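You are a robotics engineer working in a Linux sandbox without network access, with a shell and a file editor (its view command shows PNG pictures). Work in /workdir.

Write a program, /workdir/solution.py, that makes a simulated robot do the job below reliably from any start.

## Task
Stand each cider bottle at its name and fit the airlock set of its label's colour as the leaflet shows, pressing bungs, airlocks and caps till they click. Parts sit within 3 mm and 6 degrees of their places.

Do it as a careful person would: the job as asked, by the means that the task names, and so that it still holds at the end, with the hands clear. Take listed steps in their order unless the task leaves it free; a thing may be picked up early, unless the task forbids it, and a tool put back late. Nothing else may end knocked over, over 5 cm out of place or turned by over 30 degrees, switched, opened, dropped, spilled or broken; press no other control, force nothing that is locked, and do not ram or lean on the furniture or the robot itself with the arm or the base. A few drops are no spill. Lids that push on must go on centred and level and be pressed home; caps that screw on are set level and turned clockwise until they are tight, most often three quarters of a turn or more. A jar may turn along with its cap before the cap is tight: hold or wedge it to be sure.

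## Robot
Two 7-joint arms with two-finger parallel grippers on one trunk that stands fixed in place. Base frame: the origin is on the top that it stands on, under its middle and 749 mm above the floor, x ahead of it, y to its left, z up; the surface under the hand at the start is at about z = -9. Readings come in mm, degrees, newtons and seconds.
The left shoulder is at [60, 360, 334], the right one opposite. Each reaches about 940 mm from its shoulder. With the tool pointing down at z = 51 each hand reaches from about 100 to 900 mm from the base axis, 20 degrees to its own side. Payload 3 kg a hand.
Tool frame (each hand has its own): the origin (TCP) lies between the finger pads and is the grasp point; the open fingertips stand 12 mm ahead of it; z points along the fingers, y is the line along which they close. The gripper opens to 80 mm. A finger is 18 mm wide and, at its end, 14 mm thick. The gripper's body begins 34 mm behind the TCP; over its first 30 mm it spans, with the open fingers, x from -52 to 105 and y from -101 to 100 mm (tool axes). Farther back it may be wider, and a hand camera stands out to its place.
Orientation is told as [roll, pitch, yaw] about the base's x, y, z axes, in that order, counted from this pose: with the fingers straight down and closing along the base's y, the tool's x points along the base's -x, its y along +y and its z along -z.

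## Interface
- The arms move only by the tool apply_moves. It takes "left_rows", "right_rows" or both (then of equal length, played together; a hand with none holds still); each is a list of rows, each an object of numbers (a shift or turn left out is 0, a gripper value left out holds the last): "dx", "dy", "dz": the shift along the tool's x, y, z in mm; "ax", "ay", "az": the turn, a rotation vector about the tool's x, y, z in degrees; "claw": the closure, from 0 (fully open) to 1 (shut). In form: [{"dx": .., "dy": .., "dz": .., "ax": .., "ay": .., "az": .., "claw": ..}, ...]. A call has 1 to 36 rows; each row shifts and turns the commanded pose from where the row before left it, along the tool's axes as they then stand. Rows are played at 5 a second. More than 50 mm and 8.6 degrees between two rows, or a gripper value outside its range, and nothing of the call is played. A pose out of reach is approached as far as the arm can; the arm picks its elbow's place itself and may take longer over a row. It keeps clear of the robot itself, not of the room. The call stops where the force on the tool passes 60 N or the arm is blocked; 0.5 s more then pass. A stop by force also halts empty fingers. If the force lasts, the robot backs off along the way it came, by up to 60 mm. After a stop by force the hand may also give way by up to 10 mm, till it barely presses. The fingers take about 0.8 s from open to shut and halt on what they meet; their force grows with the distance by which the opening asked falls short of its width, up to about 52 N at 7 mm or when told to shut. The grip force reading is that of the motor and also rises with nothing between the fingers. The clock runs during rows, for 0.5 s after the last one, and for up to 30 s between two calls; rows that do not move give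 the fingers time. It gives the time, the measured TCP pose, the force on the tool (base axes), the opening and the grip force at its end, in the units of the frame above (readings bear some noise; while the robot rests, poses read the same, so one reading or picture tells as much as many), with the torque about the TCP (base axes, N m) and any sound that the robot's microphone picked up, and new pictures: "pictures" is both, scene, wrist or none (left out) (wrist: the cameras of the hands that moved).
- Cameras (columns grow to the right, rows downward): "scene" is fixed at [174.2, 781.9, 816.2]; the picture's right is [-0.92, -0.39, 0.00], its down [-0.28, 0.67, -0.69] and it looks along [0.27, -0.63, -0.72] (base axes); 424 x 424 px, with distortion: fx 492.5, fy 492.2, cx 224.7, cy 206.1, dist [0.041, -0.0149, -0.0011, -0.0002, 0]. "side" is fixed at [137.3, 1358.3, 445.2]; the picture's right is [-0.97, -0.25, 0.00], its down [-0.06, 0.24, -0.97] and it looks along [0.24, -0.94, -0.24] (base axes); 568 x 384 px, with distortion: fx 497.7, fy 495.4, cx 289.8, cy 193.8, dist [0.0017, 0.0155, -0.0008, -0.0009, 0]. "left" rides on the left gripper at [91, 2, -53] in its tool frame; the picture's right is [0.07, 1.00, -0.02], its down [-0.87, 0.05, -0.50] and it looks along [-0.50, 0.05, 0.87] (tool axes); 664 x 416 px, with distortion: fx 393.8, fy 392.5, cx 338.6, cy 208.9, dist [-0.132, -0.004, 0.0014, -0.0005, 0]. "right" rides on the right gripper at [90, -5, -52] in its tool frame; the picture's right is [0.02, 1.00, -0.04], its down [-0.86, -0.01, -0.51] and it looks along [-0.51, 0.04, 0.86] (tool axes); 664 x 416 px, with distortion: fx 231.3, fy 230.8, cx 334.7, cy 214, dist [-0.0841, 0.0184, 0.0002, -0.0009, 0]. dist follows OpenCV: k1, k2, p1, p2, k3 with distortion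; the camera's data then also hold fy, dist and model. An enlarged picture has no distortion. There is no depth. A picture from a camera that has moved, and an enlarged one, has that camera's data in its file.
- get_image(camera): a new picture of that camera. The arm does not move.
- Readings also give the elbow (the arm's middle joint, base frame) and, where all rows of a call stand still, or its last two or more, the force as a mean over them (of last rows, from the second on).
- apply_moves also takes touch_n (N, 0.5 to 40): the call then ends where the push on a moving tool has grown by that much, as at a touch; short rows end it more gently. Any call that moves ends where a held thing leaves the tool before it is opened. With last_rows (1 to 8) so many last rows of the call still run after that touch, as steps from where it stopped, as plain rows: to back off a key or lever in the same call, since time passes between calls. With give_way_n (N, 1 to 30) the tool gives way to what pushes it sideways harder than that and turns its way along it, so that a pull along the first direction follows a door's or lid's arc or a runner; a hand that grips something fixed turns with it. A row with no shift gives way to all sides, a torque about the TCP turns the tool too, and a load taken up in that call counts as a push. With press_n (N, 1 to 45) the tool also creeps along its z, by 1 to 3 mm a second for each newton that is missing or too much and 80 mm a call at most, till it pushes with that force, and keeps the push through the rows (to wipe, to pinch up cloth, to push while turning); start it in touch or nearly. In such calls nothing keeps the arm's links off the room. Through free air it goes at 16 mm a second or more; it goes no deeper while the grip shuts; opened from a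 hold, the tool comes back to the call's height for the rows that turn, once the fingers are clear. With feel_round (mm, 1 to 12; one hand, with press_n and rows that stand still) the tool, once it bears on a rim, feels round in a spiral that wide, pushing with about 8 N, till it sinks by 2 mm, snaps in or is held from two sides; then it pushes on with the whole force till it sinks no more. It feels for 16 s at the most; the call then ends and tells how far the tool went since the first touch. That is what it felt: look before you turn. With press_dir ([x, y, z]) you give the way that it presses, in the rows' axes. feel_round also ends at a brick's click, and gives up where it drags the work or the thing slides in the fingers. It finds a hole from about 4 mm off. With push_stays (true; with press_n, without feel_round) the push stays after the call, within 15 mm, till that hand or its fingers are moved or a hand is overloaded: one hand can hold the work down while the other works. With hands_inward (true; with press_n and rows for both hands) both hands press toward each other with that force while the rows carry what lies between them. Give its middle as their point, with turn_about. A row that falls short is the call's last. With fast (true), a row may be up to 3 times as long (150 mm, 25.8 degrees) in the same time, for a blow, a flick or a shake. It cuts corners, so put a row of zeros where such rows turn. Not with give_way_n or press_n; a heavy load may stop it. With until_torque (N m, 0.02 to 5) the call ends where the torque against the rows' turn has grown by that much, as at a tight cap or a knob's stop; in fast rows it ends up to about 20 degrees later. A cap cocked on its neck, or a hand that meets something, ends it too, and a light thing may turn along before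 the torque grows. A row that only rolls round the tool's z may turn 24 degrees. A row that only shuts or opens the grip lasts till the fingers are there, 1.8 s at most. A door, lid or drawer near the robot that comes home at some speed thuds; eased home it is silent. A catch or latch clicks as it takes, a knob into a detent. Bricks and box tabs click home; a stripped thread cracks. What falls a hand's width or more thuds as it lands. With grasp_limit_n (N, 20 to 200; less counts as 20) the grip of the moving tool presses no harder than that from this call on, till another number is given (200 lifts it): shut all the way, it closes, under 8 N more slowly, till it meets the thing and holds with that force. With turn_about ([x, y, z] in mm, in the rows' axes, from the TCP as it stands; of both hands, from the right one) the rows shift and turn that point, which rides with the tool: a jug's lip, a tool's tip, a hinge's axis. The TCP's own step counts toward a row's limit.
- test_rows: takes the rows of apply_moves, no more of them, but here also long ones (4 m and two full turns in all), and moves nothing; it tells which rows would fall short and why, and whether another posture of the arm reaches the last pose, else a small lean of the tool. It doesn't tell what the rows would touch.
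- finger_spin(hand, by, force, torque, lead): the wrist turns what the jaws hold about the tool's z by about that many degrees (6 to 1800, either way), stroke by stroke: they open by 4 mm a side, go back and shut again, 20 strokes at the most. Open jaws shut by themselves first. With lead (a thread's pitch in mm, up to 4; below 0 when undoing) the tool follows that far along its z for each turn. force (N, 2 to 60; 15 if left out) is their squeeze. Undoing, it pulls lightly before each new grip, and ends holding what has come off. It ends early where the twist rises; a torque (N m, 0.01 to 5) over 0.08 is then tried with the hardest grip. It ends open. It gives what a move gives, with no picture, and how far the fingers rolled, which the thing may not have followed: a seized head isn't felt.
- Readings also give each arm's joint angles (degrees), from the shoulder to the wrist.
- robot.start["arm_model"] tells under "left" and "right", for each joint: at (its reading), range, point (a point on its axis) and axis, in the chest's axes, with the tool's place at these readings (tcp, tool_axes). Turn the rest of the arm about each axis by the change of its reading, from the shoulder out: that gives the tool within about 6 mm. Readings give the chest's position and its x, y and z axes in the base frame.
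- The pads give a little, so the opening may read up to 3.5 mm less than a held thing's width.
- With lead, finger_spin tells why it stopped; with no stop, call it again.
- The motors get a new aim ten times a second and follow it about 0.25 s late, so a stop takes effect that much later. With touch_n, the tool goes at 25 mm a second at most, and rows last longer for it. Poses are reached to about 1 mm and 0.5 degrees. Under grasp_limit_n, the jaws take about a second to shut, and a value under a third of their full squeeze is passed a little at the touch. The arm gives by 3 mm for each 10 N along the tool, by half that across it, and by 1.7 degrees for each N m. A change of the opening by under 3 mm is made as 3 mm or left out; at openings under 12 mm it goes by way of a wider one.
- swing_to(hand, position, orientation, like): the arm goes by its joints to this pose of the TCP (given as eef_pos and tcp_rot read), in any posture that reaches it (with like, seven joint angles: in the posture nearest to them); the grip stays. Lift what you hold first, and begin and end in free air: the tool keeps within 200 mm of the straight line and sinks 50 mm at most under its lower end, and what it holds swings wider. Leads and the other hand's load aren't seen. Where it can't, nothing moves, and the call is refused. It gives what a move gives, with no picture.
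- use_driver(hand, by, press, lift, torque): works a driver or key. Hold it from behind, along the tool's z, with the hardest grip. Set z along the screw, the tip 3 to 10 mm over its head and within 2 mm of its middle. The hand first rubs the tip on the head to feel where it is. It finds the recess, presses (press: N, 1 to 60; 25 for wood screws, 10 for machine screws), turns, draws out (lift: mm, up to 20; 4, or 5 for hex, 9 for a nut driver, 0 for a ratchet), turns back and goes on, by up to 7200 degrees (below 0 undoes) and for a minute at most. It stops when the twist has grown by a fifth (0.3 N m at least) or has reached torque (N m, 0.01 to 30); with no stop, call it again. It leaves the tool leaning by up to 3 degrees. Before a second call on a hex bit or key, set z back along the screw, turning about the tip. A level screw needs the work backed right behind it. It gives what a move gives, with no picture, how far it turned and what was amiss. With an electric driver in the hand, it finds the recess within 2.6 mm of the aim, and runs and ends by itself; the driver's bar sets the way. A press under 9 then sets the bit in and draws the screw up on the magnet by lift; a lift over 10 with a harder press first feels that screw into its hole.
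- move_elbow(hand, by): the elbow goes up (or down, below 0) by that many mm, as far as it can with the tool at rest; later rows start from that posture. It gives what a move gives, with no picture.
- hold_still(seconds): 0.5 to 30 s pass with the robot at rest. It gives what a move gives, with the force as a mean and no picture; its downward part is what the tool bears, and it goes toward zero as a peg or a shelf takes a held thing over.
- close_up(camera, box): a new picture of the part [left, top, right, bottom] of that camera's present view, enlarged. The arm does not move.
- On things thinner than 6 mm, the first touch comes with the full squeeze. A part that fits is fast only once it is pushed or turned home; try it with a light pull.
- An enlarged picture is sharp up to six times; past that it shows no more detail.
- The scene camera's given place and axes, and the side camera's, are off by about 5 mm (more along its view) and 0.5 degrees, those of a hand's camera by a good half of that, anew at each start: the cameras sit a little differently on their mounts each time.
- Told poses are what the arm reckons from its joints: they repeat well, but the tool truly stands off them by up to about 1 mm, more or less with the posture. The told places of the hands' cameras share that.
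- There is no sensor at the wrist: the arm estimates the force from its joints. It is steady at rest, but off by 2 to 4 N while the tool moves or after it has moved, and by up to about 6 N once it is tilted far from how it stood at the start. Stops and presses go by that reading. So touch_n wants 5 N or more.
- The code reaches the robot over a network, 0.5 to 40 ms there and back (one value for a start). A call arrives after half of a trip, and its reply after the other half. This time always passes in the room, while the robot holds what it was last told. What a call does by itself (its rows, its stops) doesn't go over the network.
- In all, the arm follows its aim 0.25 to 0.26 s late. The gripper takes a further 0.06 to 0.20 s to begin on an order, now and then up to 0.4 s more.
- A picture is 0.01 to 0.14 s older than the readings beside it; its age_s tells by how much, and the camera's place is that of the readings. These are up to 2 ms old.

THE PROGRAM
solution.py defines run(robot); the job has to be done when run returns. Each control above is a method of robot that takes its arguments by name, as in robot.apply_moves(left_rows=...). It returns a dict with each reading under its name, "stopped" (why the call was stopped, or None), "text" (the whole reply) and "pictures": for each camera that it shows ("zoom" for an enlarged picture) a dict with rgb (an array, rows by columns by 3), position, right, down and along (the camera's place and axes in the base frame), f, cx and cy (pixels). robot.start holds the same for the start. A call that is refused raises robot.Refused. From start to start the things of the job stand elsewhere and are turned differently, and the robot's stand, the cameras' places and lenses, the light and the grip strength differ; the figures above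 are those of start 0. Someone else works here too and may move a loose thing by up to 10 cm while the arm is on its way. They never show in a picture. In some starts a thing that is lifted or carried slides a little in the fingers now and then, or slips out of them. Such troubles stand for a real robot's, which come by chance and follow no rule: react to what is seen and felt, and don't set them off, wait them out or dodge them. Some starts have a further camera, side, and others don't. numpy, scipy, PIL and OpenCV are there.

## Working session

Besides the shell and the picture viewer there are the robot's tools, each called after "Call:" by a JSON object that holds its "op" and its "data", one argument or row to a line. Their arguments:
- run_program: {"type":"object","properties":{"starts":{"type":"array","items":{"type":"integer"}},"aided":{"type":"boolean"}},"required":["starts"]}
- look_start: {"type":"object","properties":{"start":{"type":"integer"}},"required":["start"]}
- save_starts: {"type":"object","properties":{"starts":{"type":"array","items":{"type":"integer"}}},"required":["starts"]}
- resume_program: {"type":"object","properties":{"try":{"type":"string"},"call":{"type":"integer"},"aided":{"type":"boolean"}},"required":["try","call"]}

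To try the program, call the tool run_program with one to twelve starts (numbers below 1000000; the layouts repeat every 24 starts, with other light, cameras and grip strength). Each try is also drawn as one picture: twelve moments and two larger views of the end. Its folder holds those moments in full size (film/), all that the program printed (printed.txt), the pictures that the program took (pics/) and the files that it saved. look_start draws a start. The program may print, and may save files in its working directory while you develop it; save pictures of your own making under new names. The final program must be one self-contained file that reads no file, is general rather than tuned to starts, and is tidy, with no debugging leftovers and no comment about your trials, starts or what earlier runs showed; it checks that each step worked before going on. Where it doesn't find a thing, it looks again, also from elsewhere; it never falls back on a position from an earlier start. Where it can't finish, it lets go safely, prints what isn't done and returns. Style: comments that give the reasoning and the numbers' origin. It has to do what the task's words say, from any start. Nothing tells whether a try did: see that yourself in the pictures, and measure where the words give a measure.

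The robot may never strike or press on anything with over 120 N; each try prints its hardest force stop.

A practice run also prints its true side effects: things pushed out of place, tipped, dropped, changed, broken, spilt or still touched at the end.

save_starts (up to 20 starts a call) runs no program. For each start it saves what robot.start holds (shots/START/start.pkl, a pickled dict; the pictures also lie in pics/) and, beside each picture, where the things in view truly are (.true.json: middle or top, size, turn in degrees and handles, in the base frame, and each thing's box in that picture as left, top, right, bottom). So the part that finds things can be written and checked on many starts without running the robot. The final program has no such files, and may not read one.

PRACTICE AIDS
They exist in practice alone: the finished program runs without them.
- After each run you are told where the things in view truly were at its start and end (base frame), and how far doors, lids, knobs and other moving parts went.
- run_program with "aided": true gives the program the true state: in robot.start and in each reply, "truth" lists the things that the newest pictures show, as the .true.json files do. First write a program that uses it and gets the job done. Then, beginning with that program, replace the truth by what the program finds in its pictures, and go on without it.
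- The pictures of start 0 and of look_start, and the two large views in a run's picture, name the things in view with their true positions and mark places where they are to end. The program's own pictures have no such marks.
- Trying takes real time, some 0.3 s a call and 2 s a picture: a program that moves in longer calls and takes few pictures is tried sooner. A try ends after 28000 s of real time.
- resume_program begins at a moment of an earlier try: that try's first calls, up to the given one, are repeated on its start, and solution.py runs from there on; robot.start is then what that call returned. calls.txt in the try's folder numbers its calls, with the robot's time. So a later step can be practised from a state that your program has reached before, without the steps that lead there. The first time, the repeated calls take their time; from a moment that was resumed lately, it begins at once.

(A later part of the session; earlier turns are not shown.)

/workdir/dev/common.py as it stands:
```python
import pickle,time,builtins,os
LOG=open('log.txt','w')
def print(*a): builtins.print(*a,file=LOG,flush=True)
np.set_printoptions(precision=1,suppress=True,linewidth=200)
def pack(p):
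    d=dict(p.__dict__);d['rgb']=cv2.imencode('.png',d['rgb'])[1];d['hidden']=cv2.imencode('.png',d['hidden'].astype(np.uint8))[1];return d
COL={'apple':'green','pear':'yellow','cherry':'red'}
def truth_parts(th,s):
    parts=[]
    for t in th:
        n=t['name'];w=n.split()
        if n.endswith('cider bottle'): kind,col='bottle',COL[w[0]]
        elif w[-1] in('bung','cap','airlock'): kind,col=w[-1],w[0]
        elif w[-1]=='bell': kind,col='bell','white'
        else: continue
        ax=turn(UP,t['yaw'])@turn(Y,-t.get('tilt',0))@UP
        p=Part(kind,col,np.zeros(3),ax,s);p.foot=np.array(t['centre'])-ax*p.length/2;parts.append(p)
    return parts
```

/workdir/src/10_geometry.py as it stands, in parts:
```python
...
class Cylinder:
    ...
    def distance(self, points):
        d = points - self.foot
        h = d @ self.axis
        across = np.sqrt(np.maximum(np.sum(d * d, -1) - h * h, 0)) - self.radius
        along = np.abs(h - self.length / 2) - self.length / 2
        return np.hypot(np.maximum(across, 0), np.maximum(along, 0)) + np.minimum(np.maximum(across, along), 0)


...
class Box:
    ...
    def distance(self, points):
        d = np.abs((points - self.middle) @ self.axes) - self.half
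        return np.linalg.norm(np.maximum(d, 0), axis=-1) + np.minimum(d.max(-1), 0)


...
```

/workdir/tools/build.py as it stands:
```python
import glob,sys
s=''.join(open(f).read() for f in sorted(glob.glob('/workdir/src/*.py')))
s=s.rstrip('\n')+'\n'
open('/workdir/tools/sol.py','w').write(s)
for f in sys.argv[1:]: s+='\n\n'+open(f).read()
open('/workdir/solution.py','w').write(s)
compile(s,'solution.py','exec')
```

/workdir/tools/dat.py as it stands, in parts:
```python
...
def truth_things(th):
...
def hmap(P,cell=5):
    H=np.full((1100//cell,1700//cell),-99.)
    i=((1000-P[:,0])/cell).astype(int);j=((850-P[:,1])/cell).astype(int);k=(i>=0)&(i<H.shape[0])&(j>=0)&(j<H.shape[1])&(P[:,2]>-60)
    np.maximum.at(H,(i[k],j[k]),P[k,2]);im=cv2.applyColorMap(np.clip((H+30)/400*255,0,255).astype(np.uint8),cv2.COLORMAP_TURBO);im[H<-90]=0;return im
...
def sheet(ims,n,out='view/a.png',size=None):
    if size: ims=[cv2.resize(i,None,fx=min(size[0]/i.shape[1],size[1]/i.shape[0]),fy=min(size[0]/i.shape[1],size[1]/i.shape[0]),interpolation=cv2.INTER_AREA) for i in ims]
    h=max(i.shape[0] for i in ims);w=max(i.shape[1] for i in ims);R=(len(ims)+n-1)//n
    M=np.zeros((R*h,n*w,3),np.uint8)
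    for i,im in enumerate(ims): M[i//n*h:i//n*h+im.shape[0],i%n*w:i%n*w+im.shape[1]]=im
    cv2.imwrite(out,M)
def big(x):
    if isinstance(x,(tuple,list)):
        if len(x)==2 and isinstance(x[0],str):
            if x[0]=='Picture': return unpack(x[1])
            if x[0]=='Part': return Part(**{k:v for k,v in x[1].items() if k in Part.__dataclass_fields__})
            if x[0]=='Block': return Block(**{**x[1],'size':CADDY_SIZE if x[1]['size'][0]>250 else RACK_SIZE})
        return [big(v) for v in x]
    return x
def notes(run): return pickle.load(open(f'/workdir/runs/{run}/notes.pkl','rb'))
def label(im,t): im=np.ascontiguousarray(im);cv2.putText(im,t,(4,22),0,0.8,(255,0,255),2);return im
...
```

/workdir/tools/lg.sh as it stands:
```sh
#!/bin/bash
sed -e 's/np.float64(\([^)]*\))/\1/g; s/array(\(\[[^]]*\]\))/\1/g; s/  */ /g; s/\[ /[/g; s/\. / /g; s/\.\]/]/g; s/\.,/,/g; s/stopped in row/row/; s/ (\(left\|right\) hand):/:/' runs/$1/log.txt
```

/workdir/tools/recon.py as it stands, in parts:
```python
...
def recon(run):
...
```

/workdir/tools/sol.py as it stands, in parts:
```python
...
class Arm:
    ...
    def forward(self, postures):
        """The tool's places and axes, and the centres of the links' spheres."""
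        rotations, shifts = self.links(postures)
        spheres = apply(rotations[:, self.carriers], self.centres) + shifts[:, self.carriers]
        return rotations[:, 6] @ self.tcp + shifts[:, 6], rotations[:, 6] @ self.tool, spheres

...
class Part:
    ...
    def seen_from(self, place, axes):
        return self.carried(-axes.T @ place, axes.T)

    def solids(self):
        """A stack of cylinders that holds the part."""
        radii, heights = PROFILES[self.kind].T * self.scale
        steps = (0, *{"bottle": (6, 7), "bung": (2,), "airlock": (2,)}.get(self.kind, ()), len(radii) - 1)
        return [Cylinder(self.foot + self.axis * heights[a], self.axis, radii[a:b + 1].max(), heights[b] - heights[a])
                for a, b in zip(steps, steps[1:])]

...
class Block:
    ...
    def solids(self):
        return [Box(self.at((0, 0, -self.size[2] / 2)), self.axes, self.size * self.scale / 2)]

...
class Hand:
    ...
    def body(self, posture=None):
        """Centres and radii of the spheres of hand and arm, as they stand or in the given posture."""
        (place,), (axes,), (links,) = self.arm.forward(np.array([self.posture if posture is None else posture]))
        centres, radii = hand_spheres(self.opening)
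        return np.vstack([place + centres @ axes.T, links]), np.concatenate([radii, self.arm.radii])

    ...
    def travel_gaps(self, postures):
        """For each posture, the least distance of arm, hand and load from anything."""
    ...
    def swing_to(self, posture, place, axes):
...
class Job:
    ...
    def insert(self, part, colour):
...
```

View /workdir/runs/023_start10/film.png

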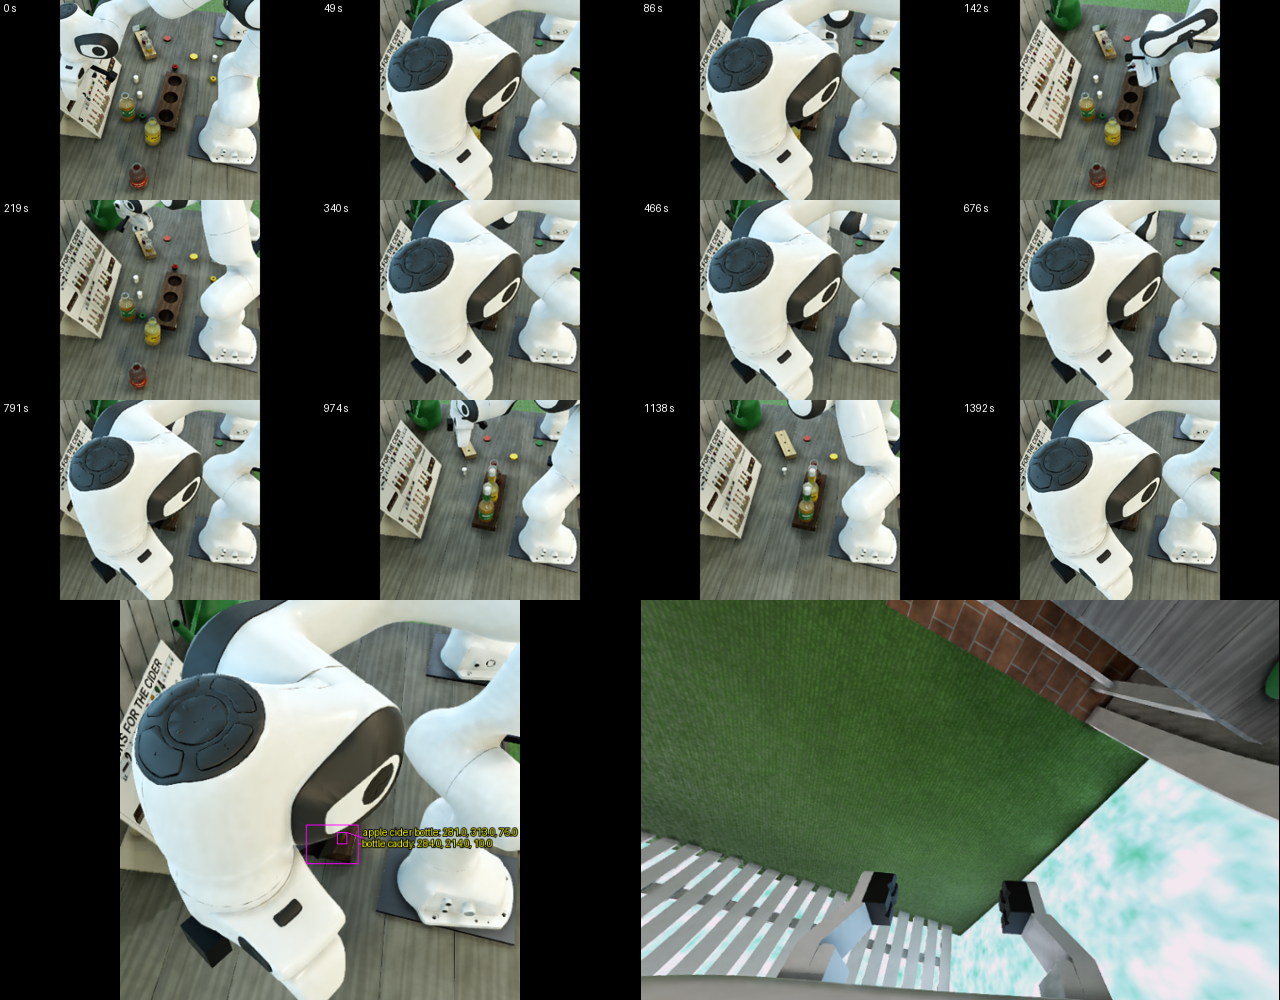

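```bash
cd /workdir && awk '/plan yellow airlock/,/plan green airlock/' /tmp/l.txt | head -40 | cut -c1-150; echo ...; awk '/plan red airlock/,/plan white bell/' /tmp/l.txt | head -50 | cut -c1-150; cat > /tmp/m.py <<'E'
import sys;sys.path.insert(0,'tools')
from dat import *
ims=[]
for r in sys.argv[1:]:
    N=notes(r);P=[n for n in N if n[0]=='survey'][0][1][0].astype(float)
    im=hmap(P,5);ims.append(label(im,r[9:]))
sheet(ims,4)
E
python3 /tmp/m.py 023_start{0,1,3,6,8,10,11,12,13,14,15,23}
```

```text
#55 plan yellow airlock right 0.5 0 None 
 350 apply r 448.8 [286.6 116.7 221.1] F [0 0.3 -1.1] w 43.4 
#56 measure yellow airlock [0.5 -0.9 -0.1] 0 0.86 | err [0.2 -1.1 0.4] prior [-0.3 -0.2 0.5] tilt 0
 354 apply r 452.1 [457.9 -48.3 115.9] F [-0.6 0.5 -1 ] w 43.4 
 355 apply r 454.7 [458.9 -48.1 65.7] F [1 -0.9 -1.3] w 43.4 
 356 apply r 456.1 [458.8 -48.1 65.7] F [1.1 -0.9 -1.2] w 31.6 
 357 apply r 457.6 [458.2 -48.4 115.2] F [0.9 -1.2 -2.4] w 31.6 
#57 load yellow airlock [-0.3 0.3 0.6] 0.3 0.89 | err [0.8 -0 0.4] prior [1.2 0.1 0.9] tilt -0
#58 measure yellow bung [0.8 0.2 0 ] 0 1.0 | err [0.2 -0.3 -0.2] prior [-0.6 -0.4 -0.2] tilt 0
 362 apply r 463.1 [281.9 213.9 230.4] F [0.8 -0.6 -1.6] w 31.6 
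 363 apply r 466.0 [283.2 214.1 203.7] F [1.3 -0.6 0.9] w 31.6 row 12: TOUCH 
#59 touch [0 0.4 1.6] 
 364 apply r 466.9 [282.9 214 203.3] F [0.4 -0.9 -0.6] w 42.6 
 365 apply r 468.4 [282.5 213.2 252.9] F [-0.3 -0.7 -0.9] w 42.6 
#60 done yellow airlock - 
 366 apply r 469.6 [282.5 213.2 253.2] F [-1.1 -0.6 -0.5] w 15.7 
#61 measure yellow airlock [0.1 0.2 0.1] 0 0.9 | err [0.3 -0.1 -1.7] prior [0.2 -0.3 -1.8] tilt 0
 370 apply r 473.8 [281.9 214.4 245.9] F [-0.3 -0.1 0.4] w 15.7 
 371 apply r 475.9 [282.8 214.1 233.4] F [-0.1 -0.6 -0.6] w 15.7 row 7: TOUCH 
#62 top touch [0.5 0.2 1.6] 
 372 apply r 476.6 [282.3 214.3 233.3] F [0.3 -0.9 4.2] w 15.7 
 373 apply r 477.3 [282.7 214.2 233.1] F [0 -1.1 9.7] w 15.7 
 374 apply r 478.0 [282.5 214.6 233 ] F [-0.2 -2.2 16.1] w 15.7 
 375 apply r 478.7 [282.6 215.4 233.2] F [-0.7 -3.4 21.6] w 15.7 
 376 apply r 479.4 [282.8 214.7 231.8] F [-0.3 -3.4 23.2] w 16.0 snap 
 377 apply r 480.3 [282.7 214.2 231.9] F [0.6 -1.3 14 ] w 16.0 
 378 apply r 481.0 [282.6 214 232.2] F [1 -0.5 8.5] w 15.7 
 379 apply r 482.5 [282.6 212.9 276.7] F [1.1 0.5 -1.4] w 15.7 
 380 apply r 483.2 [282.2 214 282.4] F [0.5 -0.7 -1.3] w 15.7 
#63 plan red airlock right 0.4 0 None 
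 381 apply r 485.6 [282.2 214 282.2] F [0.5 -0.7 -1.2] w 42.6 
#64 measure red airlock [-0.6 -0.5 -0.1] 0 0.83 | err [-0.9 -0.1 0.1] prior [-0.3 0.4 0.2] tilt 0
 385 apply r 489.7 [492.9 -100.7 115 ] F [-0.1 0.1 -0.1] w 42.6 
 386 apply r 492.2 [493 -101.8 65.4] F [1.3 -0.9 -0.3] w 42.6 
 387 apply r 493.6 [493.2 -101.9 65.5] F [0.8 -0.5 0.3] w 31.1 
 388 apply r 495.1 [493.3 -102.4 115.8] F [0.8 -1.7 -2 ] w 31.4 
#65 load red airlock [-0.6 0.1 -0.1] 0.1 0.91 | err [0.7 -0.6 0.7] prior [1.2 -1 0.6] tilt -0
#66 measure red bung [0.6 0.7 0 ] 0 1.0 | err [-0.5 0.4 -0.3] prior [-1 -0.2 -0.3] tilt 0
 393 apply r 500.0 [287 116.3 228.4] F [-1.4 0.5 -0.8] w 31.4 
 394 apply r 502.6 [287.5 116.3 203.3] F [0.4 -0.2 1.6] w 31.4 row 11: TOUCH 
...
#63 plan red airlock right 0.4 0 None 
 381 apply r 485.6 [282.2 214 282.2] F [0.5 -0.7 -1.2] w 42.6 
#64 measure red airlock [-0.6 -0.5 -0.1] 0 0.83 | err [-0.9 -0.1 0.1] prior [-0.3 0.4 0.2] tilt 0
 385 apply r 489.7 [492.9 -100.7 115 ] F [-0.1 0.1 -0.1] w 42.6 
 386 apply r 492.2 [493 -101.8 65.4] F [1.3 -0.9 -0.3] w 42.6 
 387 apply r 493.6 [493.2 -101.9 65.5] F [0.8 -0.5 0.3] w 31.1 
 388 apply r 495.1 [493.3 -102.4 115.8] F [0.8 -1.7 -2 ] w 31.4 
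#65 load red airlock [-0.6 0.1 -0.1] 0.1 0.91 | err [0.7 -0.6 0.7] prior [1.2 -1 0.6] tilt -0
#66 measure red bung [0.6 0.7 0 ] 0 1.0 | err [-0.5 0.4 -0.3] prior [-1 -0.2 -0.3] tilt 0
 393 apply r 500.0 [287 116.3 228.4] F [-1.4 0.5 -0.8] w 31.4 
 394 apply r 502.6 [287.5 116.3 203.3] F [0.4 -0.2 1.6] w 31.4 row 11: TOUCH 
#67 touch [0.3 -0.5 1.8] 
 395 apply r 503.5 [287.5 116.3 203.1] F [-0.4 -0.2 0.4] w 43.4 
 396 apply r 505.0 [286.8 116.6 253.7] F [0.4 -0.7 -0.9] w 43.4 
#68 done red airlock - 
 397 apply r 506.4 [287 116.6 253.4] F [0.4 -0.7 -0.9] w 16.5 
#69 measure red airlock [-0.3 -1.4 0.1] 0 0.85 | err [0.3 -0.9 -1.7] prior [0.5 0.4 -1.8] tilt 0
 401 apply r 512.3 [286.4 115.8 245.4] F [0.3 -0.4 0.7] w 16.5 
 402 apply r 514.1 [286.6 116 233.9] F [-0.1 -0.2 1.5] w 16.5 row 7: TOUCH 
#70 top touch [0.3 -0.1 2.1] 
 403 apply r 514.8 [286.6 116.6 233.5] F [-1.2 -1 8.5] w 16.5 
 404 apply r 515.5 [286.9 116.9 233.3] F [-2.2 -1.7 16.9] w 16.5 
 405 apply r 516.2 [286.8 117 232.5] F [-1.9 -3.4 21.6] w 16.5 snap 
 406 apply r 517.1 [286.5 116.3 232.2] F [-0.5 -1.2 9 ] w 16.5 
 407 apply r 518.6 [286.3 115.8 279 ] F [1.5 -0.8 -0.8] w 16.5 
 408 apply r 519.4 [286 116.2 283.4] F [0.3 -0.7 -0.4] w 16.5 
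#71 plan green airlock right 8.2 0 [320 -48.4 9.6] 
 409 apply r 527.0 [286 116.1 283.2] F [0.5 -0.9 -0.7] w 71.4 
#72 measure green airlock [0.1 0.6 0.1] 0 0.93 | err [-0.7 0.3 -0.3] prior [-0.9 -0.3 -0.4] tilt 0
 413 apply r 532.1 [569.2 -219.7 78.2] F [0.8 -0.1 -0.2] w 71.4 
 414 apply r 534.5 [568.8 -220.1 28.5] F [1.5 -0.3 -0.1] w 71.4 
 415 apply r 536.2 [568.4 -220.2 28.2] F [0.6 0 -1.2] w 59.9 
 416 apply r 537.7 [568 -219.9 78.4] F [1 0.3 -0.1] w 59.9 
#73 load green airlock [0.1 0.5 -0 ] 0.0 0.93 | err [0.6 -0.6 -0.2] prior [0.7 -1.1 -0.3] tilt 0
 421 apply r 544.6 [327 -59 42.6] F [0.2 -0.6 -1.4] w 59.9 
 422 apply r 547.2 [326.5 -59.2 27 ] F [0.3 0 -0.1] w 59.9 row 10: TOUCH 
 423 apply r 548.1 [326.4 -59.3 26.9] F [0.2 0 -0.5] w 70.0 
 424 apply r 549.6 [325.6 -59.6 76.7] F [0.5 -0.5 -2 ] w 70.0 
#74 plan green airlock left 8.2 49 None 
 427 apply l 555.2 [270.1 723.8 463.8] F [-1 1 0.1] w 41.4 
 431 apply l 561.7 [319.4 -103 96.2] F [-0.1 1.1 -1.4] w 41.4 
#75 measure green airlock [-4 -0.1 0 ] 0 0.94 | err [-0 -0.5 -0.3] prior [4 -0.4 -0.4] tilt 0
 434 apply l 563.9 [319.7 -73.5 62.3] F [0.4 -0.3 0.8] w 41.4 
 435 apply l 564.6 [316.6 -73.7 62.1] F [-0.1 -0.2 0.5] w 41.4 
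 436 apply l 567.2 [316.1 -73.9 12 ] F [0.2 0.8 0 ] w 41.4 
 437 apply l 568.3 [316.1 -73.9 12 ] F [0.3 0.9 -0.1] w 31.6 
 438 apply l 569.8 [315.8 -73.4 62 ] F [1.2 1.1 -0.8] w 31.6 
#76 load green airlock [0.2 -0 0.6] 0.3 0.84 | err [-0.4 -0.7 0.9] prior [-0.1 -0.7 1.4] tilt -0
#77 measure green bung [-1.2 1.6 0.3] 0 1.0 | err [-1.4 -1.2 -0 ] prior [-0.2 -2.8 -0.3] tilt 0
 443 apply l 577.3 [281.5 312.5 232.4] F [0.2 1.3 -0.3] w 31.6 
```

View /workdir/view/a.png

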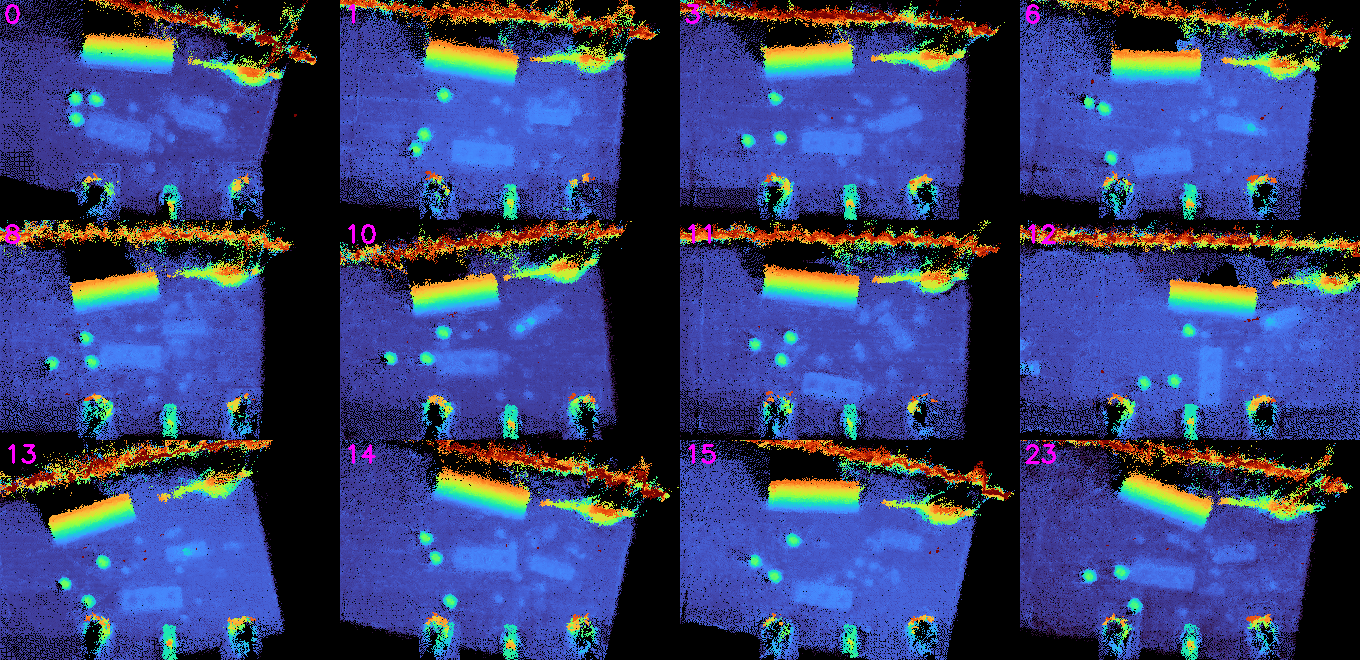

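```bash
cd /workdir && awk '/#77 measure/,/#88 /' /tmp/l.txt | cut -c1-140; python3 - <<'E'
import sys;sys.path.insert(0,'tools')
from dat import *
N=notes('023_start10');last=None
for i,(tag,d,tr) in enumerate(N[:125]):
    v=[(t['name'][:5],t['centre'][:2],t.get('tilt',0)) for t in tr if t['name'].endswith('cider bottle') and t.get('tilt',0)>0.6]
    if v and v!=last and i<95: print(i,tag,v)
    last=v
E
```

```text
#77 measure green bung [-1.2 1.6 0.3] 0 1.0 | err [-1.4 -1.2 -0 ] prior [-0.2 -2.8 -0.3] tilt 0
 443 apply l 577.3 [281.5 312.5 232.4] F [0.2 1.3 -0.3] w 31.6 
 444 apply l 580.1 [282 312.4 206.8] F [-0.3 0.4 1.2] w 31.6 row 12: TOUCH 
#78 touch [0.6 0.1 1.5] 
 445 apply l 581.0 [281 312.1 206.9] F [-1.1 0.8 -0.8] w 43.7 
 446 apply l 582.5 [281.2 312.3 257 ] F [2.1 1.2 0.2] w 43.7 
#79 done green airlock - 
 448 apply r 589.3 [270.3 -723.6 463.6] F [1 -1.2 -1.6] w 15.4 
#80 measure green airlock [1.3 0 0 ] 0 0.79 | err [-0.1 -0.1 -1.6] prior [-1.4 -0.2 -1.6] tilt 0
 453 apply r 599.4 [272.9 311.9 247.6] F [1.2 1.2 -1.8] w 15.4 
 454 apply r 601.5 [274.7 312.3 235 ] F [0.2 -0.9 0 ] w 15.7 row 7: TOUCH 
#81 top touch [0.4 0.4 1.1] 
 455 apply r 602.2 [274.3 312.3 234.7] F [0.7 -1 3.5] w 15.7 
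 456 apply r 602.9 [275.2 312.9 234.4] F [0.6 -1.7 8.2] w 15.7 
 457 apply r 603.6 [275.1 312.9 234.1] F [0.8 -0.8 12.9] w 15.7 
 458 apply r 604.3 [275.3 313.3 233.9] F [0.7 -1.5 16.7] w 15.7 
 459 apply r 605.0 [276.1 313.4 233.7] F [0.3 -1 21.1] w 15.7 
 460 apply r 605.7 [275.5 313.9 232.8] F [-1.2 -3.2 25.4] w 15.7 snap 
 461 apply r 606.6 [275.3 313.4 233 ] F [-0.7 -3.2 15.1] w 15.7 
 462 apply r 607.3 [275.2 313 233.3] F [-0.4 -2.8 10.3] w 15.7 
 463 apply r 608.0 [274.9 312.5 233.4] F [0.3 -2.1 7 ] w 15.7 
 464 apply r 609.5 [274.5 311.5 278.6] F [0.7 -0.4 -2.6] w 15.4 
 465 apply r 610.2 [275.1 312.7 283.1] F [0.8 -0.9 -3.1] w 15.4 
#82 plan white bell left 4.8 20 None 
 468 apply l 618.1 [270.2 723.9 464 ] F [-1 -0.3 -0.3] w 33.6 
#83 measure white bell [-1.1 0.9 0.1] 0 1.0 | err [-1.1 0.9 -0.8] prior [0 0 -0.9] tilt 0
 473 apply l 625.2 [129.3 -89 82.4] F [-0.5 0.3 -0.9] w 33.6 
 474 apply l 627.7 [129.5 -90 32.6] F [-1.3 0.4 -0.6] w 33.6 
 475 apply l 629.0 [129.6 -90 32.6] F [-1.3 0.5 -0.4] w 21.3 
 476 apply l 630.5 [129.4 -89.9 82.5] F [2 1.1 -3 ] w 21.3 
#84 load white bell [0.4 0.1 -0.8] 0.4 0.97 | err [-0.7 -0.3 -0.3] prior [-1.3 0.1 -0.9] tilt -0
#85 measure yellow airlock [-1.6 4.4 0.1] 0 0.34 | err [-1.3 -2.7 -0.6] prior [0.3 -7.1 -0.7] tilt 2
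Setback with the white bell: the yellow airlock is not seen where it was.
#86 load white bell [0.3 0 -0.1] 0.5 0.99 | err [-0.2 0.2 0.1] prior [-0.4 0.4 0.1] tilt 1
#87 measure yellow airlock [2.2 1.6 0.3] 0 0.44 | err [2.5 -5.5 -0.4] prior [0.3 -7.1 -0.7] tilt 2
Setback with the white bell: the yellow airlock is not seen where it was.
#88 load white bell [-0 -0 -0.4] 1.2 0.95 | err [0.1 0.1 0.1] prior [-0 0.1 -0.3] tilt 1
12 load [('pear ', [282.0, 214.0], 1)]
76 load [('pear ', [282.0, 217.0], 2), ('cherr', [285.0, 138.0], 22)]
78 touch [('pear ', [282.0, 217.0], 2), ('cherr', [286.0, 138.0], 22)]
```

```bash
cd /workdir && sed -n '417,443p' runs/023_start10/calls.txt | tr '\n' ';'; ls runs/023_start10/pics | sed -n '1,3p'; ls runs/023_start10/pics | wc -l; python3 - <<'E'
import sys;sys.path.insert(0,'tools')
from dat import *
N=notes('023_start10')
for i in range(71,77):
    print(i,N[i][0],[(t['name'][:12],t['centre'][:2],t.get('tilt',0)) for t in N[i][2] if t['name'] in('cherry cider bottle','red airlock')])
d=big(N[76][1]);print(d[3],d[4]);d=big(N[73][1]);print(d[3],d[4]);p=big(N[75][1])[0];print(p.position,p.axes)
E
```

```text
417 539.3 s swing_to;418 542.2 s swing_to;419 543.2 s hold_still;420 543.2 s close_up;421 544.6 s apply_moves;422 547.2 s apply_moves;423 548.1 s apply_moves;424 549.6 s apply_moves;425 551.8 s swing_to;426 554.5 s swing_to;427 555.2 s apply_moves;428 557.4 s swing_to;429 559.6 s swing_to;430 560.6 s hold_still;431 561.7 s apply_moves;432 562.7 s hold_still;433 562.8 s close_up;434 563.9 s apply_moves;435 564.6 s apply_moves;436 567.2 s apply_moves;437 568.3 s apply_moves;438 569.8 s apply_moves;439 574.8 s swing_to;440 575.8 s hold_still;441 575.8 s close_up;442 575.8 s close_up;443 577.3 s apply_moves;000_left.json
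000_left.png
000_right.json
482
71 plan [('cherry cider', [287.0, 118.0], 0), ('red airlock', [287.0, 118.0], 0)]
72 measure [('cherry cider', [287.0, 118.0], 0), ('red airlock', [287.0, 118.0], 0)]
73 load [('cherry cider', [287.0, 118.0], 0), ('red airlock', [287.0, 118.0], 0)]
74 plan [('cherry cider', [287.0, 118.0], 0), ('red airlock', [287.0, 118.0], 0)]
75 measure [('cherry cider', [287.0, 118.0], 0), ('red airlock', [287.0, 118.0], 0)]
76 load [('cherry cider', [285.0, 138.0], 22), ('red airlock', [283.0, 176.0], 22)]
[282.2 310.7 254.8] [[ 0.65  0.18 -0.74]
 [ 0.12 -0.98 -0.13]
 [-0.75 -0.   -0.66]]
[326.1 -58.4  77.1] [[-0.94 -0.   -0.34]
 [-0.    1.   -0.  ]
 [ 0.34 -0.   -0.94]]
[318.29 -68.54 197.45] [[ 1.   -0.08 -0.03]
 [-0.08 -0.99  0.08]
 [-0.03 -0.08 -1.  ]]
```

```bash
cd /workdir && cat > solution.py <<'E'
def run(robot):
    s=robot.start
    print(s['left_joint angles'],s['left_eef_pos'],s['left_tcp_rot'],s.get('stopped'),s['text'][:200])
    print([(t['name'],t['centre'],t.get('tilt')) for t in robot.get_image(camera='scene')['truth'] if 'cider' in t['name']])
E
```

```text
(no output)
```

Call:
{"op": "resume_program", "data": {
  "try": "023_start10",
  "call": 438,
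  "aided": true
}}

```text
start 10: the program ran to its end; ended at 570 s after 1 calls; force stops 0; side effects: al apple lock is still touched; picture: runs/024_start10/film.png
truly, at the start (base frame, mm): bottle caddy middle [283.0, 214.0, 10.0], turned -88.0 degrees; apple cider bottle middle [440.0, 336.0, 67.0], turned 16.0 degrees; airlock bell middle [130.0, -89.0, 11.0], turned -17.0 degrees; pear cider bottle middle [308.0, 418.0, 67.0], turned -6.0 degrees; airlock bell middle [422.0, 225.0, 11.0], turned 83.0 degrees; cherry cider bottle middle [311.0, 599.0, 67.0], turned -38.0 degrees; airlock bell middle [467.0, 140.0, 11.0], turned 165.0 degrees; green bung middle [377.0, 331.0, 7.0], turned -48.0 degrees; green airlock middle [561.0, -226.0, 10.0], turned -56.0 degrees; green airlock cap middle [119.0, -221.0, 0.0], turned 84.0 degrees; yellow bung middle [118.0, 50.0, 7.0], turned -167.0 degrees; yellow airlock middle [458.0, -47.0, 43.0], turned -50.0 degrees; yellow airlock cap middle [232.0, -87.0, 0.0], turned -81.0 degrees; red bung middle [307.0, 20.0, 7.0], turned 63.0 degrees; red airlock middle [494.0, -101.0, 43.0], turned -168.0 degrees; red airlock cap middle [396.0, -186.0, 0.0], turned 22.0 degrees
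truly, at the end (base frame, mm): bottle caddy middle [284.0, 214.0, 10.0], turned -88.0 degrees; apple cider bottle middle [280.0, 312.0, 75.0], turned 87.0 degrees; airlock bell middle [130.0, -89.0, 11.0], turned -17.0 degrees; pear cider bottle middle [282.0, 214.0, 75.0], turned 64.0 degrees; airlock bell middle [422.0, 225.0, 11.0], turned 83.0 degrees; cherry cider bottle middle [287.0, 118.0, 75.0], turned -128.0 degrees; airlock bell middle [467.0, 140.0, 11.0], turned 165.0 degrees; green bung middle [280.0, 312.0, 147.0], turned -109.0 degrees; green airlock middle [316.0, -47.0, 60.0], turned -180.0 degrees; green airlock cap middle [119.0, -221.0, 0.0], turned 84.0 degrees; yellow bung middle [282.0, 214.0, 147.0], turned 158.0 degrees; yellow airlock middle [282.0, 214.0, 179.0], turned -43.0 degrees; yellow airlock cap middle [232.0, -87.0, 0.0], turned -81.0 degrees; red bung middle [287.0, 118.0, 147.0], turned -25.0 degrees; red airlock middle [287.0, 118.0, 179.0], turned -67.0 degrees; red airlock cap middle [396.0, -186.0, 0.0], turned 22.0 degrees
[58.5, 38.4, 7.5, 104.8, -20.9, 76.9, -12.2] [315.6, -73.4, 61.9] [0.0, 41.1, -90.3] None t: 569.8
left_eef_pos: [315.6, -73.4, 61.9]
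left_tcp_rot: [0.0, 41.1, -90.3]
left_force: [1.2, 1.1, -0.8]
left_wrist_torque: [-0.05, 0.33, 0.1]
left_width: 31.6
left_grip_force: 26.5
left_joint angles
[('apple cider bottle', [280.0, 312.0, 75.0], 0), ('pear cider bottle', [282.0, 214.0, 75.0], 0), ('cherry cider bottle', [287.0, 118.0, 75.0], 0)]
```

Call:
{"op": "resume_program", "data": {
  "try": "023_start10",
  "call": 439,
  "aided": true
}}

```text
start 10: the program ran to its end; ended at 575 s after 1 calls; force stops 0; side effects: al apple lock is still touched; picture: runs/025_start10/film.png
truly, at the start (base frame, mm): bottle caddy middle [283.0, 214.0, 10.0], turned -88.0 degrees; apple cider bottle middle [440.0, 336.0, 67.0], turned 16.0 degrees; airlock bell middle [130.0, -89.0, 11.0], turned -17.0 degrees; pear cider bottle middle [308.0, 418.0, 67.0], turned -6.0 degrees; airlock bell middle [422.0, 225.0, 11.0], turned 83.0 degrees; cherry cider bottle middle [311.0, 599.0, 67.0], turned -38.0 degrees; airlock bell middle [467.0, 140.0, 11.0], turned 165.0 degrees; green bung middle [377.0, 331.0, 7.0], turned -48.0 degrees; green airlock middle [561.0, -226.0, 10.0], turned -56.0 degrees; green airlock cap middle [119.0, -221.0, 0.0], turned 84.0 degrees; yellow bung middle [118.0, 50.0, 7.0], turned -167.0 degrees; yellow airlock middle [458.0, -47.0, 43.0], turned -50.0 degrees; yellow airlock cap middle [232.0, -87.0, 0.0], turned -81.0 degrees; red bung middle [307.0, 20.0, 7.0], turned 63.0 degrees; red airlock middle [494.0, -101.0, 43.0], turned -168.0 degrees; red airlock cap middle [396.0, -186.0, 0.0], turned 22.0 degrees
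truly, at the end (base frame, mm): bottle caddy middle [284.0, 214.0, 10.0], turned -88.0 degrees; apple cider bottle middle [280.0, 313.0, 75.0], turned 87.0 degrees; airlock bell middle [130.0, -89.0, 11.0], turned -17.0 degrees; pear cider bottle middle [282.0, 217.0, 76.0], turned 64.0 degrees; airlock bell middle [422.0, 225.0, 11.0], turned 83.0 degrees; cherry cider bottle middle [285.0, 138.0, 80.0], turned -132.0 degrees; green bung middle [280.0, 313.0, 147.0], turned -109.0 degrees; green airlock middle [280.0, 311.0, 229.0], turned 98.0 degrees; green airlock cap middle [119.0, -221.0, 0.0], turned 84.0 degrees; yellow bung middle [281.0, 219.0, 148.0], turned 158.0 degrees; yellow airlock middle [281.0, 220.0, 180.0], turned -43.0 degrees; yellow airlock cap middle [232.0, -87.0, 0.0], turned -81.0 degrees; red airlock middle [283.0, 176.0, 177.0], turned -68.0 degrees; red airlock cap middle [396.0, -186.0, 0.0], turned 22.0 degrees; leaflet middle [633.0, 280.0, 124.0], turned -82.0 degrees
[10.0, -18.1, -6.9, 151.3, 8.8, 94.3, -168.7] [281.9, 310.8, 255.1] [0.0, -48.9, -169.8] None t: 574.8
left_eef_pos: [281.9, 310.8, 255.1]
left_tcp_rot: [0.0, -48.9, -169.8]
left_force: [1.4, -1.1, -1.6]
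left_wrist_torque: [0.22, 0.2, -0.13]
left_width: 31.6
left_grip_force: 26.5
left_joint an
[('apple cider bottle', [280.0, 313.0, 75.0], 0), ('pear cider bottle', [282.0, 217.0, 76.0], 2), ('cherry cider bottle', [285.0, 138.0, 80.0], 22)]
```

```bash
cd /workdir && cat > /tmp/t.py <<'E'
import sys;sys.path.insert(0,'tools')
from recon import *
room,L,R,views,N=recon('023_start10')
T=truth_things(N[75][2])[1];room.parts=[p for p in T if str(p)!='green airlock'];print([str(p) for p in room.parts])
d=big(N[76][1]);L.load=d[1].seen_from(d[3],d[4]);L.opening=31.6
a=np.array([58.5, 38.4, 7.5, 104.8, -20.9, 76.9, -12.2]);b=np.array([10.0, -18.1, -6.9, 151.3, 8.8, 94.3, -168.7])
line=np.linspace(a,b,21);P,A,_=L.arm.forward(line);print(np.column_stack([P,L.travel_gaps(line)]).round())
E
python3 /tmp/t.py; cat dev/swingtest.py | head -30
```

```text
['green bottle', 'white bell', 'yellow bottle', 'white bell', 'red bottle', 'white bell', 'green bung', 'green cap', 'yellow bung', 'yellow airlock', 'yellow cap', 'red bung', 'red airlock', 'red cap']
[[316. -74.  62.  40.]
 [332. -51.  78.  40.]
 [346. -28.  92.  40.]
 [358.  -4. 106.  40.]
 [368.  21. 120.  40.]
 [376.  46. 133.  40.]
 [381.  70. 146.  35.]
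 [384.  95. 158.  29.]
 [385. 119. 169.  37.]
 [384. 142. 180.  40.]
 [381. 164. 190.  40.]
 [377. 186. 199.  40.]
 [370. 206. 208.  40.]
 [363. 225. 216.  40.]
 [354. 242. 224.  40.]
 [344. 258. 230.  40.]
 [332. 272. 237.  39.]
 [321. 284. 242.  30.]
 [308. 295. 247.  25.]
 [296. 304. 252.  25.]
 [283. 311. 255.  29.]]
import pickle,time,builtins
LOG=open('log.txt','w')
def print(*a): builtins.print(*a,file=LOG,flush=True)
class Room:
    table=0.0
    def __init__(s): s.solids=stand_solids()+[Box(np.array([900.,0,300]),np.eye(3),np.array([150.,2000,300]))];s.extra=[Box(np.array([700.,0,150]),np.eye(3),np.array([300.,2000,170]))]
    def gaps(s,c,r,skip=()): return gaps(s.solids+s.extra,c,r)
def run(robot):
    room=Room();L=Hand('left',robot,room);R=Hand('right',robot,room);L.other=R;R.other=L
    out={'start':robot.start,'survey':[],'calib':[],'truth':{}}
    def keep(reply):
        for t in reply.get('truth',[]): out['truth'][(t['name'],tuple(t.get('centre',t.get('top',()))))]=t
    keep(robot.start)
    for h in(L,R):
        def wrap(f):
            def g(c,**k):
                try: r=f(c,**k)
                except Trouble as e:
                    h=f.__self__;g_=np.array(k['like']);line=np.linspace(h.posture,g_,9);p,a,_=h.arm.forward(line)
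                    print('REFUSED',h.name,h.posture,g_.round(1),p[-1].round(),h.other.posture,robot.test_rows(**{h.name+'_rows':h.rows_to(p[-1],a[-1],40)})['text'][:200])
                    raise
                keep(r)
                return r
            return g
        h.call=wrap(h.call)
    T=time.time()
    for h in(L,R): h.move(np.append(h.place[:2],400),step=40);h.open(0)
    for h,side in((L,1),(R,-1)):
        h.other.park()
        for x,y in((220,520),(500,500),(500,170),(180,140)):
```

```bash
cd /workdir && ls runs/024_start10/film runs/023_start10/film; cat > solution.py <<'E'
import numpy as np
def run(robot):
    def tr(): print([(t['name'][:5],t['centre'],t.get('tilt')) for t in robot.get_image(camera='scene')['truth'] if 'cherry' in t['name']])
    r=robot.swing_to(hand='left',position=[281.9, 310.8, 255.1],orientation=[0.0, -48.9, -169.8],like=[10.0, -18.1, -6.9, 151.3, 8.8, 94.3, -168.7])
    print({k:v for k,v in r.items() if not k.startswith(('right','chest','text','truth'))});tr()
E
```

```text
runs/023_start10/film:
00_0s.png
01_49s.png
02_86s.png
03_142s.png
04_219s.png
05_340s.png
06_466s.png
07_676s.png
08_791s.png
09_974s.png
10_1138s.png
11_1392s.png

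runs/024_start10/film:
00_0s.png
01_26s.png
02_54s.png
03_79s.png
04_104s.png
05_134s.png
06_196s.png
07_245s.png
08_305s.png
09_377s.png
10_492s.png
11_570s.png
```

Call:
{"op": "resume_program", "data": {
  "try": "023_start10",
  "call": 438,
  "aided": true
}}

```text
start 10: the program ran to its end; ended at 575 s after 2 calls; force stops 0; side effects: al apple lock is still touched; picture: runs/026_start10/film.png
truly, at the start (base frame, mm): bottle caddy middle [283.0, 214.0, 10.0], turned -88.0 degrees; apple cider bottle middle [440.0, 336.0, 67.0], turned 16.0 degrees; airlock bell middle [130.0, -89.0, 11.0], turned -17.0 degrees; pear cider bottle middle [308.0, 418.0, 67.0], turned -6.0 degrees; airlock bell middle [422.0, 225.0, 11.0], turned 83.0 degrees; cherry cider bottle middle [311.0, 599.0, 67.0], turned -38.0 degrees; airlock bell middle [467.0, 140.0, 11.0], turned 165.0 degrees; green bung middle [377.0, 331.0, 7.0], turned -48.0 degrees; green airlock middle [561.0, -226.0, 10.0], turned -56.0 degrees; green airlock cap middle [119.0, -221.0, 0.0], turned 84.0 degrees; yellow bung middle [118.0, 50.0, 7.0], turned -167.0 degrees; yellow airlock middle [458.0, -47.0, 43.0], turned -50.0 degrees; yellow airlock cap middle [232.0, -87.0, 0.0], turned -81.0 degrees; red bung middle [307.0, 20.0, 7.0], turned 63.0 degrees; red airlock middle [494.0, -101.0, 43.0], turned -168.0 degrees; red airlock cap middle [396.0, -186.0, 0.0], turned 22.0 degrees
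truly, at the end (base frame, mm): bottle caddy middle [284.0, 214.0, 10.0], turned -88.0 degrees; apple cider bottle middle [280.0, 313.0, 75.0], turned 87.0 degrees; airlock bell middle [130.0, -89.0, 11.0], turned -17.0 degrees; pear cider bottle middle [282.0, 214.0, 75.0], turned 64.0 degrees; airlock bell middle [422.0, 225.0, 11.0], turned 83.0 degrees; cherry cider bottle middle [284.0, 136.0, 80.0], turned -130.0 degrees; green bung middle [280.0, 313.0, 147.0], turned -109.0 degrees; green airlock middle [280.0, 311.0, 229.0], turned 98.0 degrees; green airlock cap middle [119.0, -221.0, 0.0], turned 84.0 degrees; yellow bung middle [282.0, 214.0, 147.0], turned 158.0 degrees; yellow airlock middle [282.0, 214.0, 179.0], turned -43.0 degrees; yellow airlock cap middle [232.0, -87.0, 0.0], turned -81.0 degrees; red airlock middle [280.0, 170.0, 179.0], turned -67.0 degrees; red airlock cap middle [396.0, -186.0, 0.0], turned 22.0 degrees; leaflet middle [633.0, 280.0, 124.0], turned -82.0 degrees
{'stopped': None, 't': 574.7, 'left_eef_pos': [282.0, 310.8, 255.2], 'left_tcp_rot': [-0.1, -49.1, -169.5], 'left_force': [1.1, -0.4, -1.4], 'left_wrist_torque': [0.14, 0.14, -0.13], 'left_width': 31.6, 'left_grip_force': 26.1, 'left_joint angles': [11.4, -18.0, -8.4, 151.2, 8.7, 94.5, -168.2], 'left_elbow': [43.1, 375.9, 659.8], 'stops so far': 1, 'pictures': {}}
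[('cherr', [284.0, 136.0, 80.0], 19)]
```

```bash
cd /workdir && cat > dev/exp4.py <<'E'
def _run(robot):
    J=Job(robot);L,R=J.hands;J.room.unseen=[];J.room.table=-10
    def sw(h,q):
        P,A,_=h.arm.forward(np.array([q]));print(h.swing_to(np.array(q),P[0],A[0]),h.posture,STATE['n'])
    sw(R,R.parked)
    sw(L,[58.5, 38.4, 7.5, 104.8, -20.9, 76.9, -12.2]);sw(L,[10.0, -18.1, -6.9, 151.3, 8.8, 94.3, -168.7])
E
python3 tools/build.py dev/common.py dev/log.py dev/exp4.py
```

```text
(no output)
```

Call:
{"op": "run_program", "data": {
  "starts": [10],
  "aided": true
}}

```text
start 10: the program ran to its end; ended at 10 s after 3 calls; force stops 0; side effects: none; picture: runs/027_start10/film.png
truly, at the start (base frame, mm): bottle caddy middle [283.0, 214.0, 10.0], turned -88.0 degrees; apple cider bottle middle [440.0, 336.0, 67.0], turned 16.0 degrees; airlock bell middle [130.0, -89.0, 11.0], turned -17.0 degrees; pear cider bottle middle [308.0, 418.0, 67.0], turned -6.0 degrees; airlock bell middle [422.0, 225.0, 11.0], turned 83.0 degrees; cherry cider bottle middle [311.0, 599.0, 67.0], turned -38.0 degrees; airlock bell middle [467.0, 140.0, 11.0], turned 165.0 degrees; green bung middle [377.0, 331.0, 7.0], turned -48.0 degrees; green airlock middle [561.0, -226.0, 10.0], turned -56.0 degrees; green airlock cap middle [119.0, -221.0, 0.0], turned 84.0 degrees; yellow bung middle [118.0, 50.0, 7.0], turned -167.0 degrees; yellow airlock middle [458.0, -47.0, 43.0], turned -50.0 degrees; yellow airlock cap middle [232.0, -87.0, 0.0], turned -81.0 degrees; red bung middle [307.0, 20.0, 7.0], turned 63.0 degrees; red airlock middle [494.0, -101.0, 43.0], turned -168.0 degrees; red airlock cap middle [396.0, -186.0, 0.0], turned 22.0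 degrees
truly, at the end (base frame, mm): bottle caddy middle [283.0, 214.0, 10.0], turned -88.0 degrees; apple cider bottle middle [440.0, 336.0, 67.0], turned 16.0 degrees; airlock bell middle [130.0, -89.0, 11.0], turned -17.0 degrees; pear cider bottle middle [308.0, 418.0, 67.0], turned -6.0 degrees; airlock bell middle [422.0, 225.0, 11.0], turned 83.0 degrees; cherry cider bottle middle [311.0, 599.0, 67.0], turned -38.0 degrees; airlock bell middle [467.0, 140.0, 11.0], turned 165.0 degrees; green bung middle [377.0, 331.0, 7.0], turned -48.0 degrees; green airlock middle [561.0, -226.0, 10.0], turned -56.0 degrees; green airlock cap middle [119.0, -221.0, 0.0], turned 84.0 degrees; yellow bung middle [118.0, 50.0, 7.0], turned -167.0 degrees; yellow airlock middle [458.0, -47.0, 43.0], turned -50.0 degrees; yellow airlock cap middle [232.0, -87.0, 0.0], turned -81.0 degrees; red bung middle [307.0, 20.0, 7.0], turned 63.0 degrees; red airlock middle [494.0, -101.0, 43.0], turned -168.0 degrees; red airlock cap middle [396.0, -186.0, 0.0], turned 22.0 degrees
```

```bash
cd /workdir && cat runs/027_start10/log.txt runs/027_start10/calls.txt; ls runs/027_start10/film; python3 -c "
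import cv2,glob;print(cv2.imread(glob.glob('runs/027_start10/film/*')[0]).shape)"
```

```text
#0 start 
True [-49.4 -25.7  -8.4 125.2  -4.   80.1   3.6] 1
True [ 58.9  38.4   7.1 104.7 -20.7  77.  -12. ] 2
True [  11.3  -18.    -8.2  151.3    8.6   94.3 -168.4] 3
cpu 0.366165041
1 3.5 s swing_to
2 6.0 s swing_to
3 10.4 s swing_to
00_0s.png
01_0s.png
02_0s.png
03_6s.png
04_6s.png
05_6s.png
06_6s.png
07_6s.png
08_6s.png
09_10s.png
10_10s.png
11_10s.png
(400, 640, 3)
```

```bash
cd /workdir && cat >> /tmp/t.py <<'E'
S=[s for p in room.parts if p.colour=='red' and p.kind!='cap' for s in p.solids()]
for i in range(3,14):
    c,r=L.body(line[i]);g=np.min([s.distance(c)-r for s in S],0);k=np.argsort(g)[:2];print(i,k,g[k].round(),c[k[0]].round(),r[k[0]],len(c),'z',A[i][:,2],'x',A[i][:,0])
E
python3 /tmp/t.py | tail -11; tools/lg.sh 023_start1 | grep -B6 -A3 "572 swing" | cut -c1-150; grep -h "swing.*left the" runs/02[0-3]_*/log.txt | cut -c1-100
```

```text
3 [13 11] [85. 89.] [333.   9. 111.] 3.5 81 z [-0.15  0.66 -0.74] x [0.25 0.75 0.61]
4 [13 12] [70. 74.] [344.  34. 127.] 3.5 81 z [-0.2   0.65 -0.74] x [0.33 0.75 0.57]
5 [33 34] [55. 62.] [311.  39. 212.] 11.5 81 z [-0.26  0.63 -0.73] x [0.4  0.76 0.51]
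6 [33 20] [35. 42.] [324.  68. 230.] 11.5 81 z [-0.31  0.61 -0.73] x [0.47 0.77 0.44]
7 [20 33] [29. 33.] [325.  84. 240.] 11.5 81 z [-0.36  0.58 -0.73] x [0.52 0.77 0.36]
8 [20 21] [37. 39.] [334. 114. 257.] 11.5 81 z [-0.41  0.55 -0.72] x [0.57 0.78 0.27]
9 [21 22] [54. 55.] [350. 139. 262.] 11.5 81 z [-0.46  0.52 -0.72] x [0.61 0.78 0.17]
10 [53 12] [59. 72.] [376. 112. 234.] 15.0 81 z [-0.51  0.48 -0.72] x [0.63 0.77 0.06]
11 [53 55] [63. 69.] [373. 137. 248.] 15.0 81 z [-0.55  0.43 -0.72] x [ 0.65  0.76 -0.05]
12 [55 53] [71. 73.] [381. 148. 245.] 15.0 81 z [-0.59  0.38 -0.71] x [ 0.66  0.73 -0.16]
13 [55 53] [79. 87.] [374. 171. 258.] 15.0 81 z [-0.63  0.33 -0.71] x [ 0.66  0.7  -0.27]
 563 apply l 824.6 [269.8 723.8 464.2] F [1 -2.2 1.1] w 50.0 
#119 measure red cap [0.2 -0.7 0.1] 0 0.97 | err [-0.4 -1.7 -0.6] prior [-0.6 -1 -0.6] tilt 0
 568 apply l 831.3 [137.3 -215.9 65.1] F [1.4 -1.2 1.8] w 50.0 
 569 apply l 833.9 [138.3 -216.4 14.2] F [1.6 -2 0.5] w 50.0 
 570 apply l 835.4 [138.6 -216.4 14.1] F [1.3 -0.5 1.4] w 38.2 
 571 apply l 837.0 [138.2 -216.4 65 ] F [-0.2 -1.3 0.9] w 38.0 
 572 swing l 838.5 [156.5 -201.2 87.5] F [0.6 0.1 0.5] w 23.6 stopped: the held thing left the tool 
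Setback with the red cap: the arm did not get where it was sent.
#120 search red cap 0 0.98 [141.1 -218.1 4.4] [0 0 1] 
#121 examine red cap 2 0.98 [141.2 -218.9 3.7] [0 -0 1] 
    420 swing l 532.9 [ 350.3 -249.1   68.4] F [-1.6 -0.8  0.2] w 8.1 stopped (left hand): the held 
    433 swing r 538.8 [ 446.7 -486.2   60.7] F [-2.1 -0.4 -0.5] w 0.0 stopped (right hand): the held
    170 swing r 211.8 [235.5 320.4 203.6] F [ 0.8 -2.8  1.7] w 0.0 stopped (right hand): the held th
    572 swing l 838.5 [ 156.5 -201.2   87.5] F [0.6 0.1 0.5] w 23.6 stopped (left hand): the held th
```

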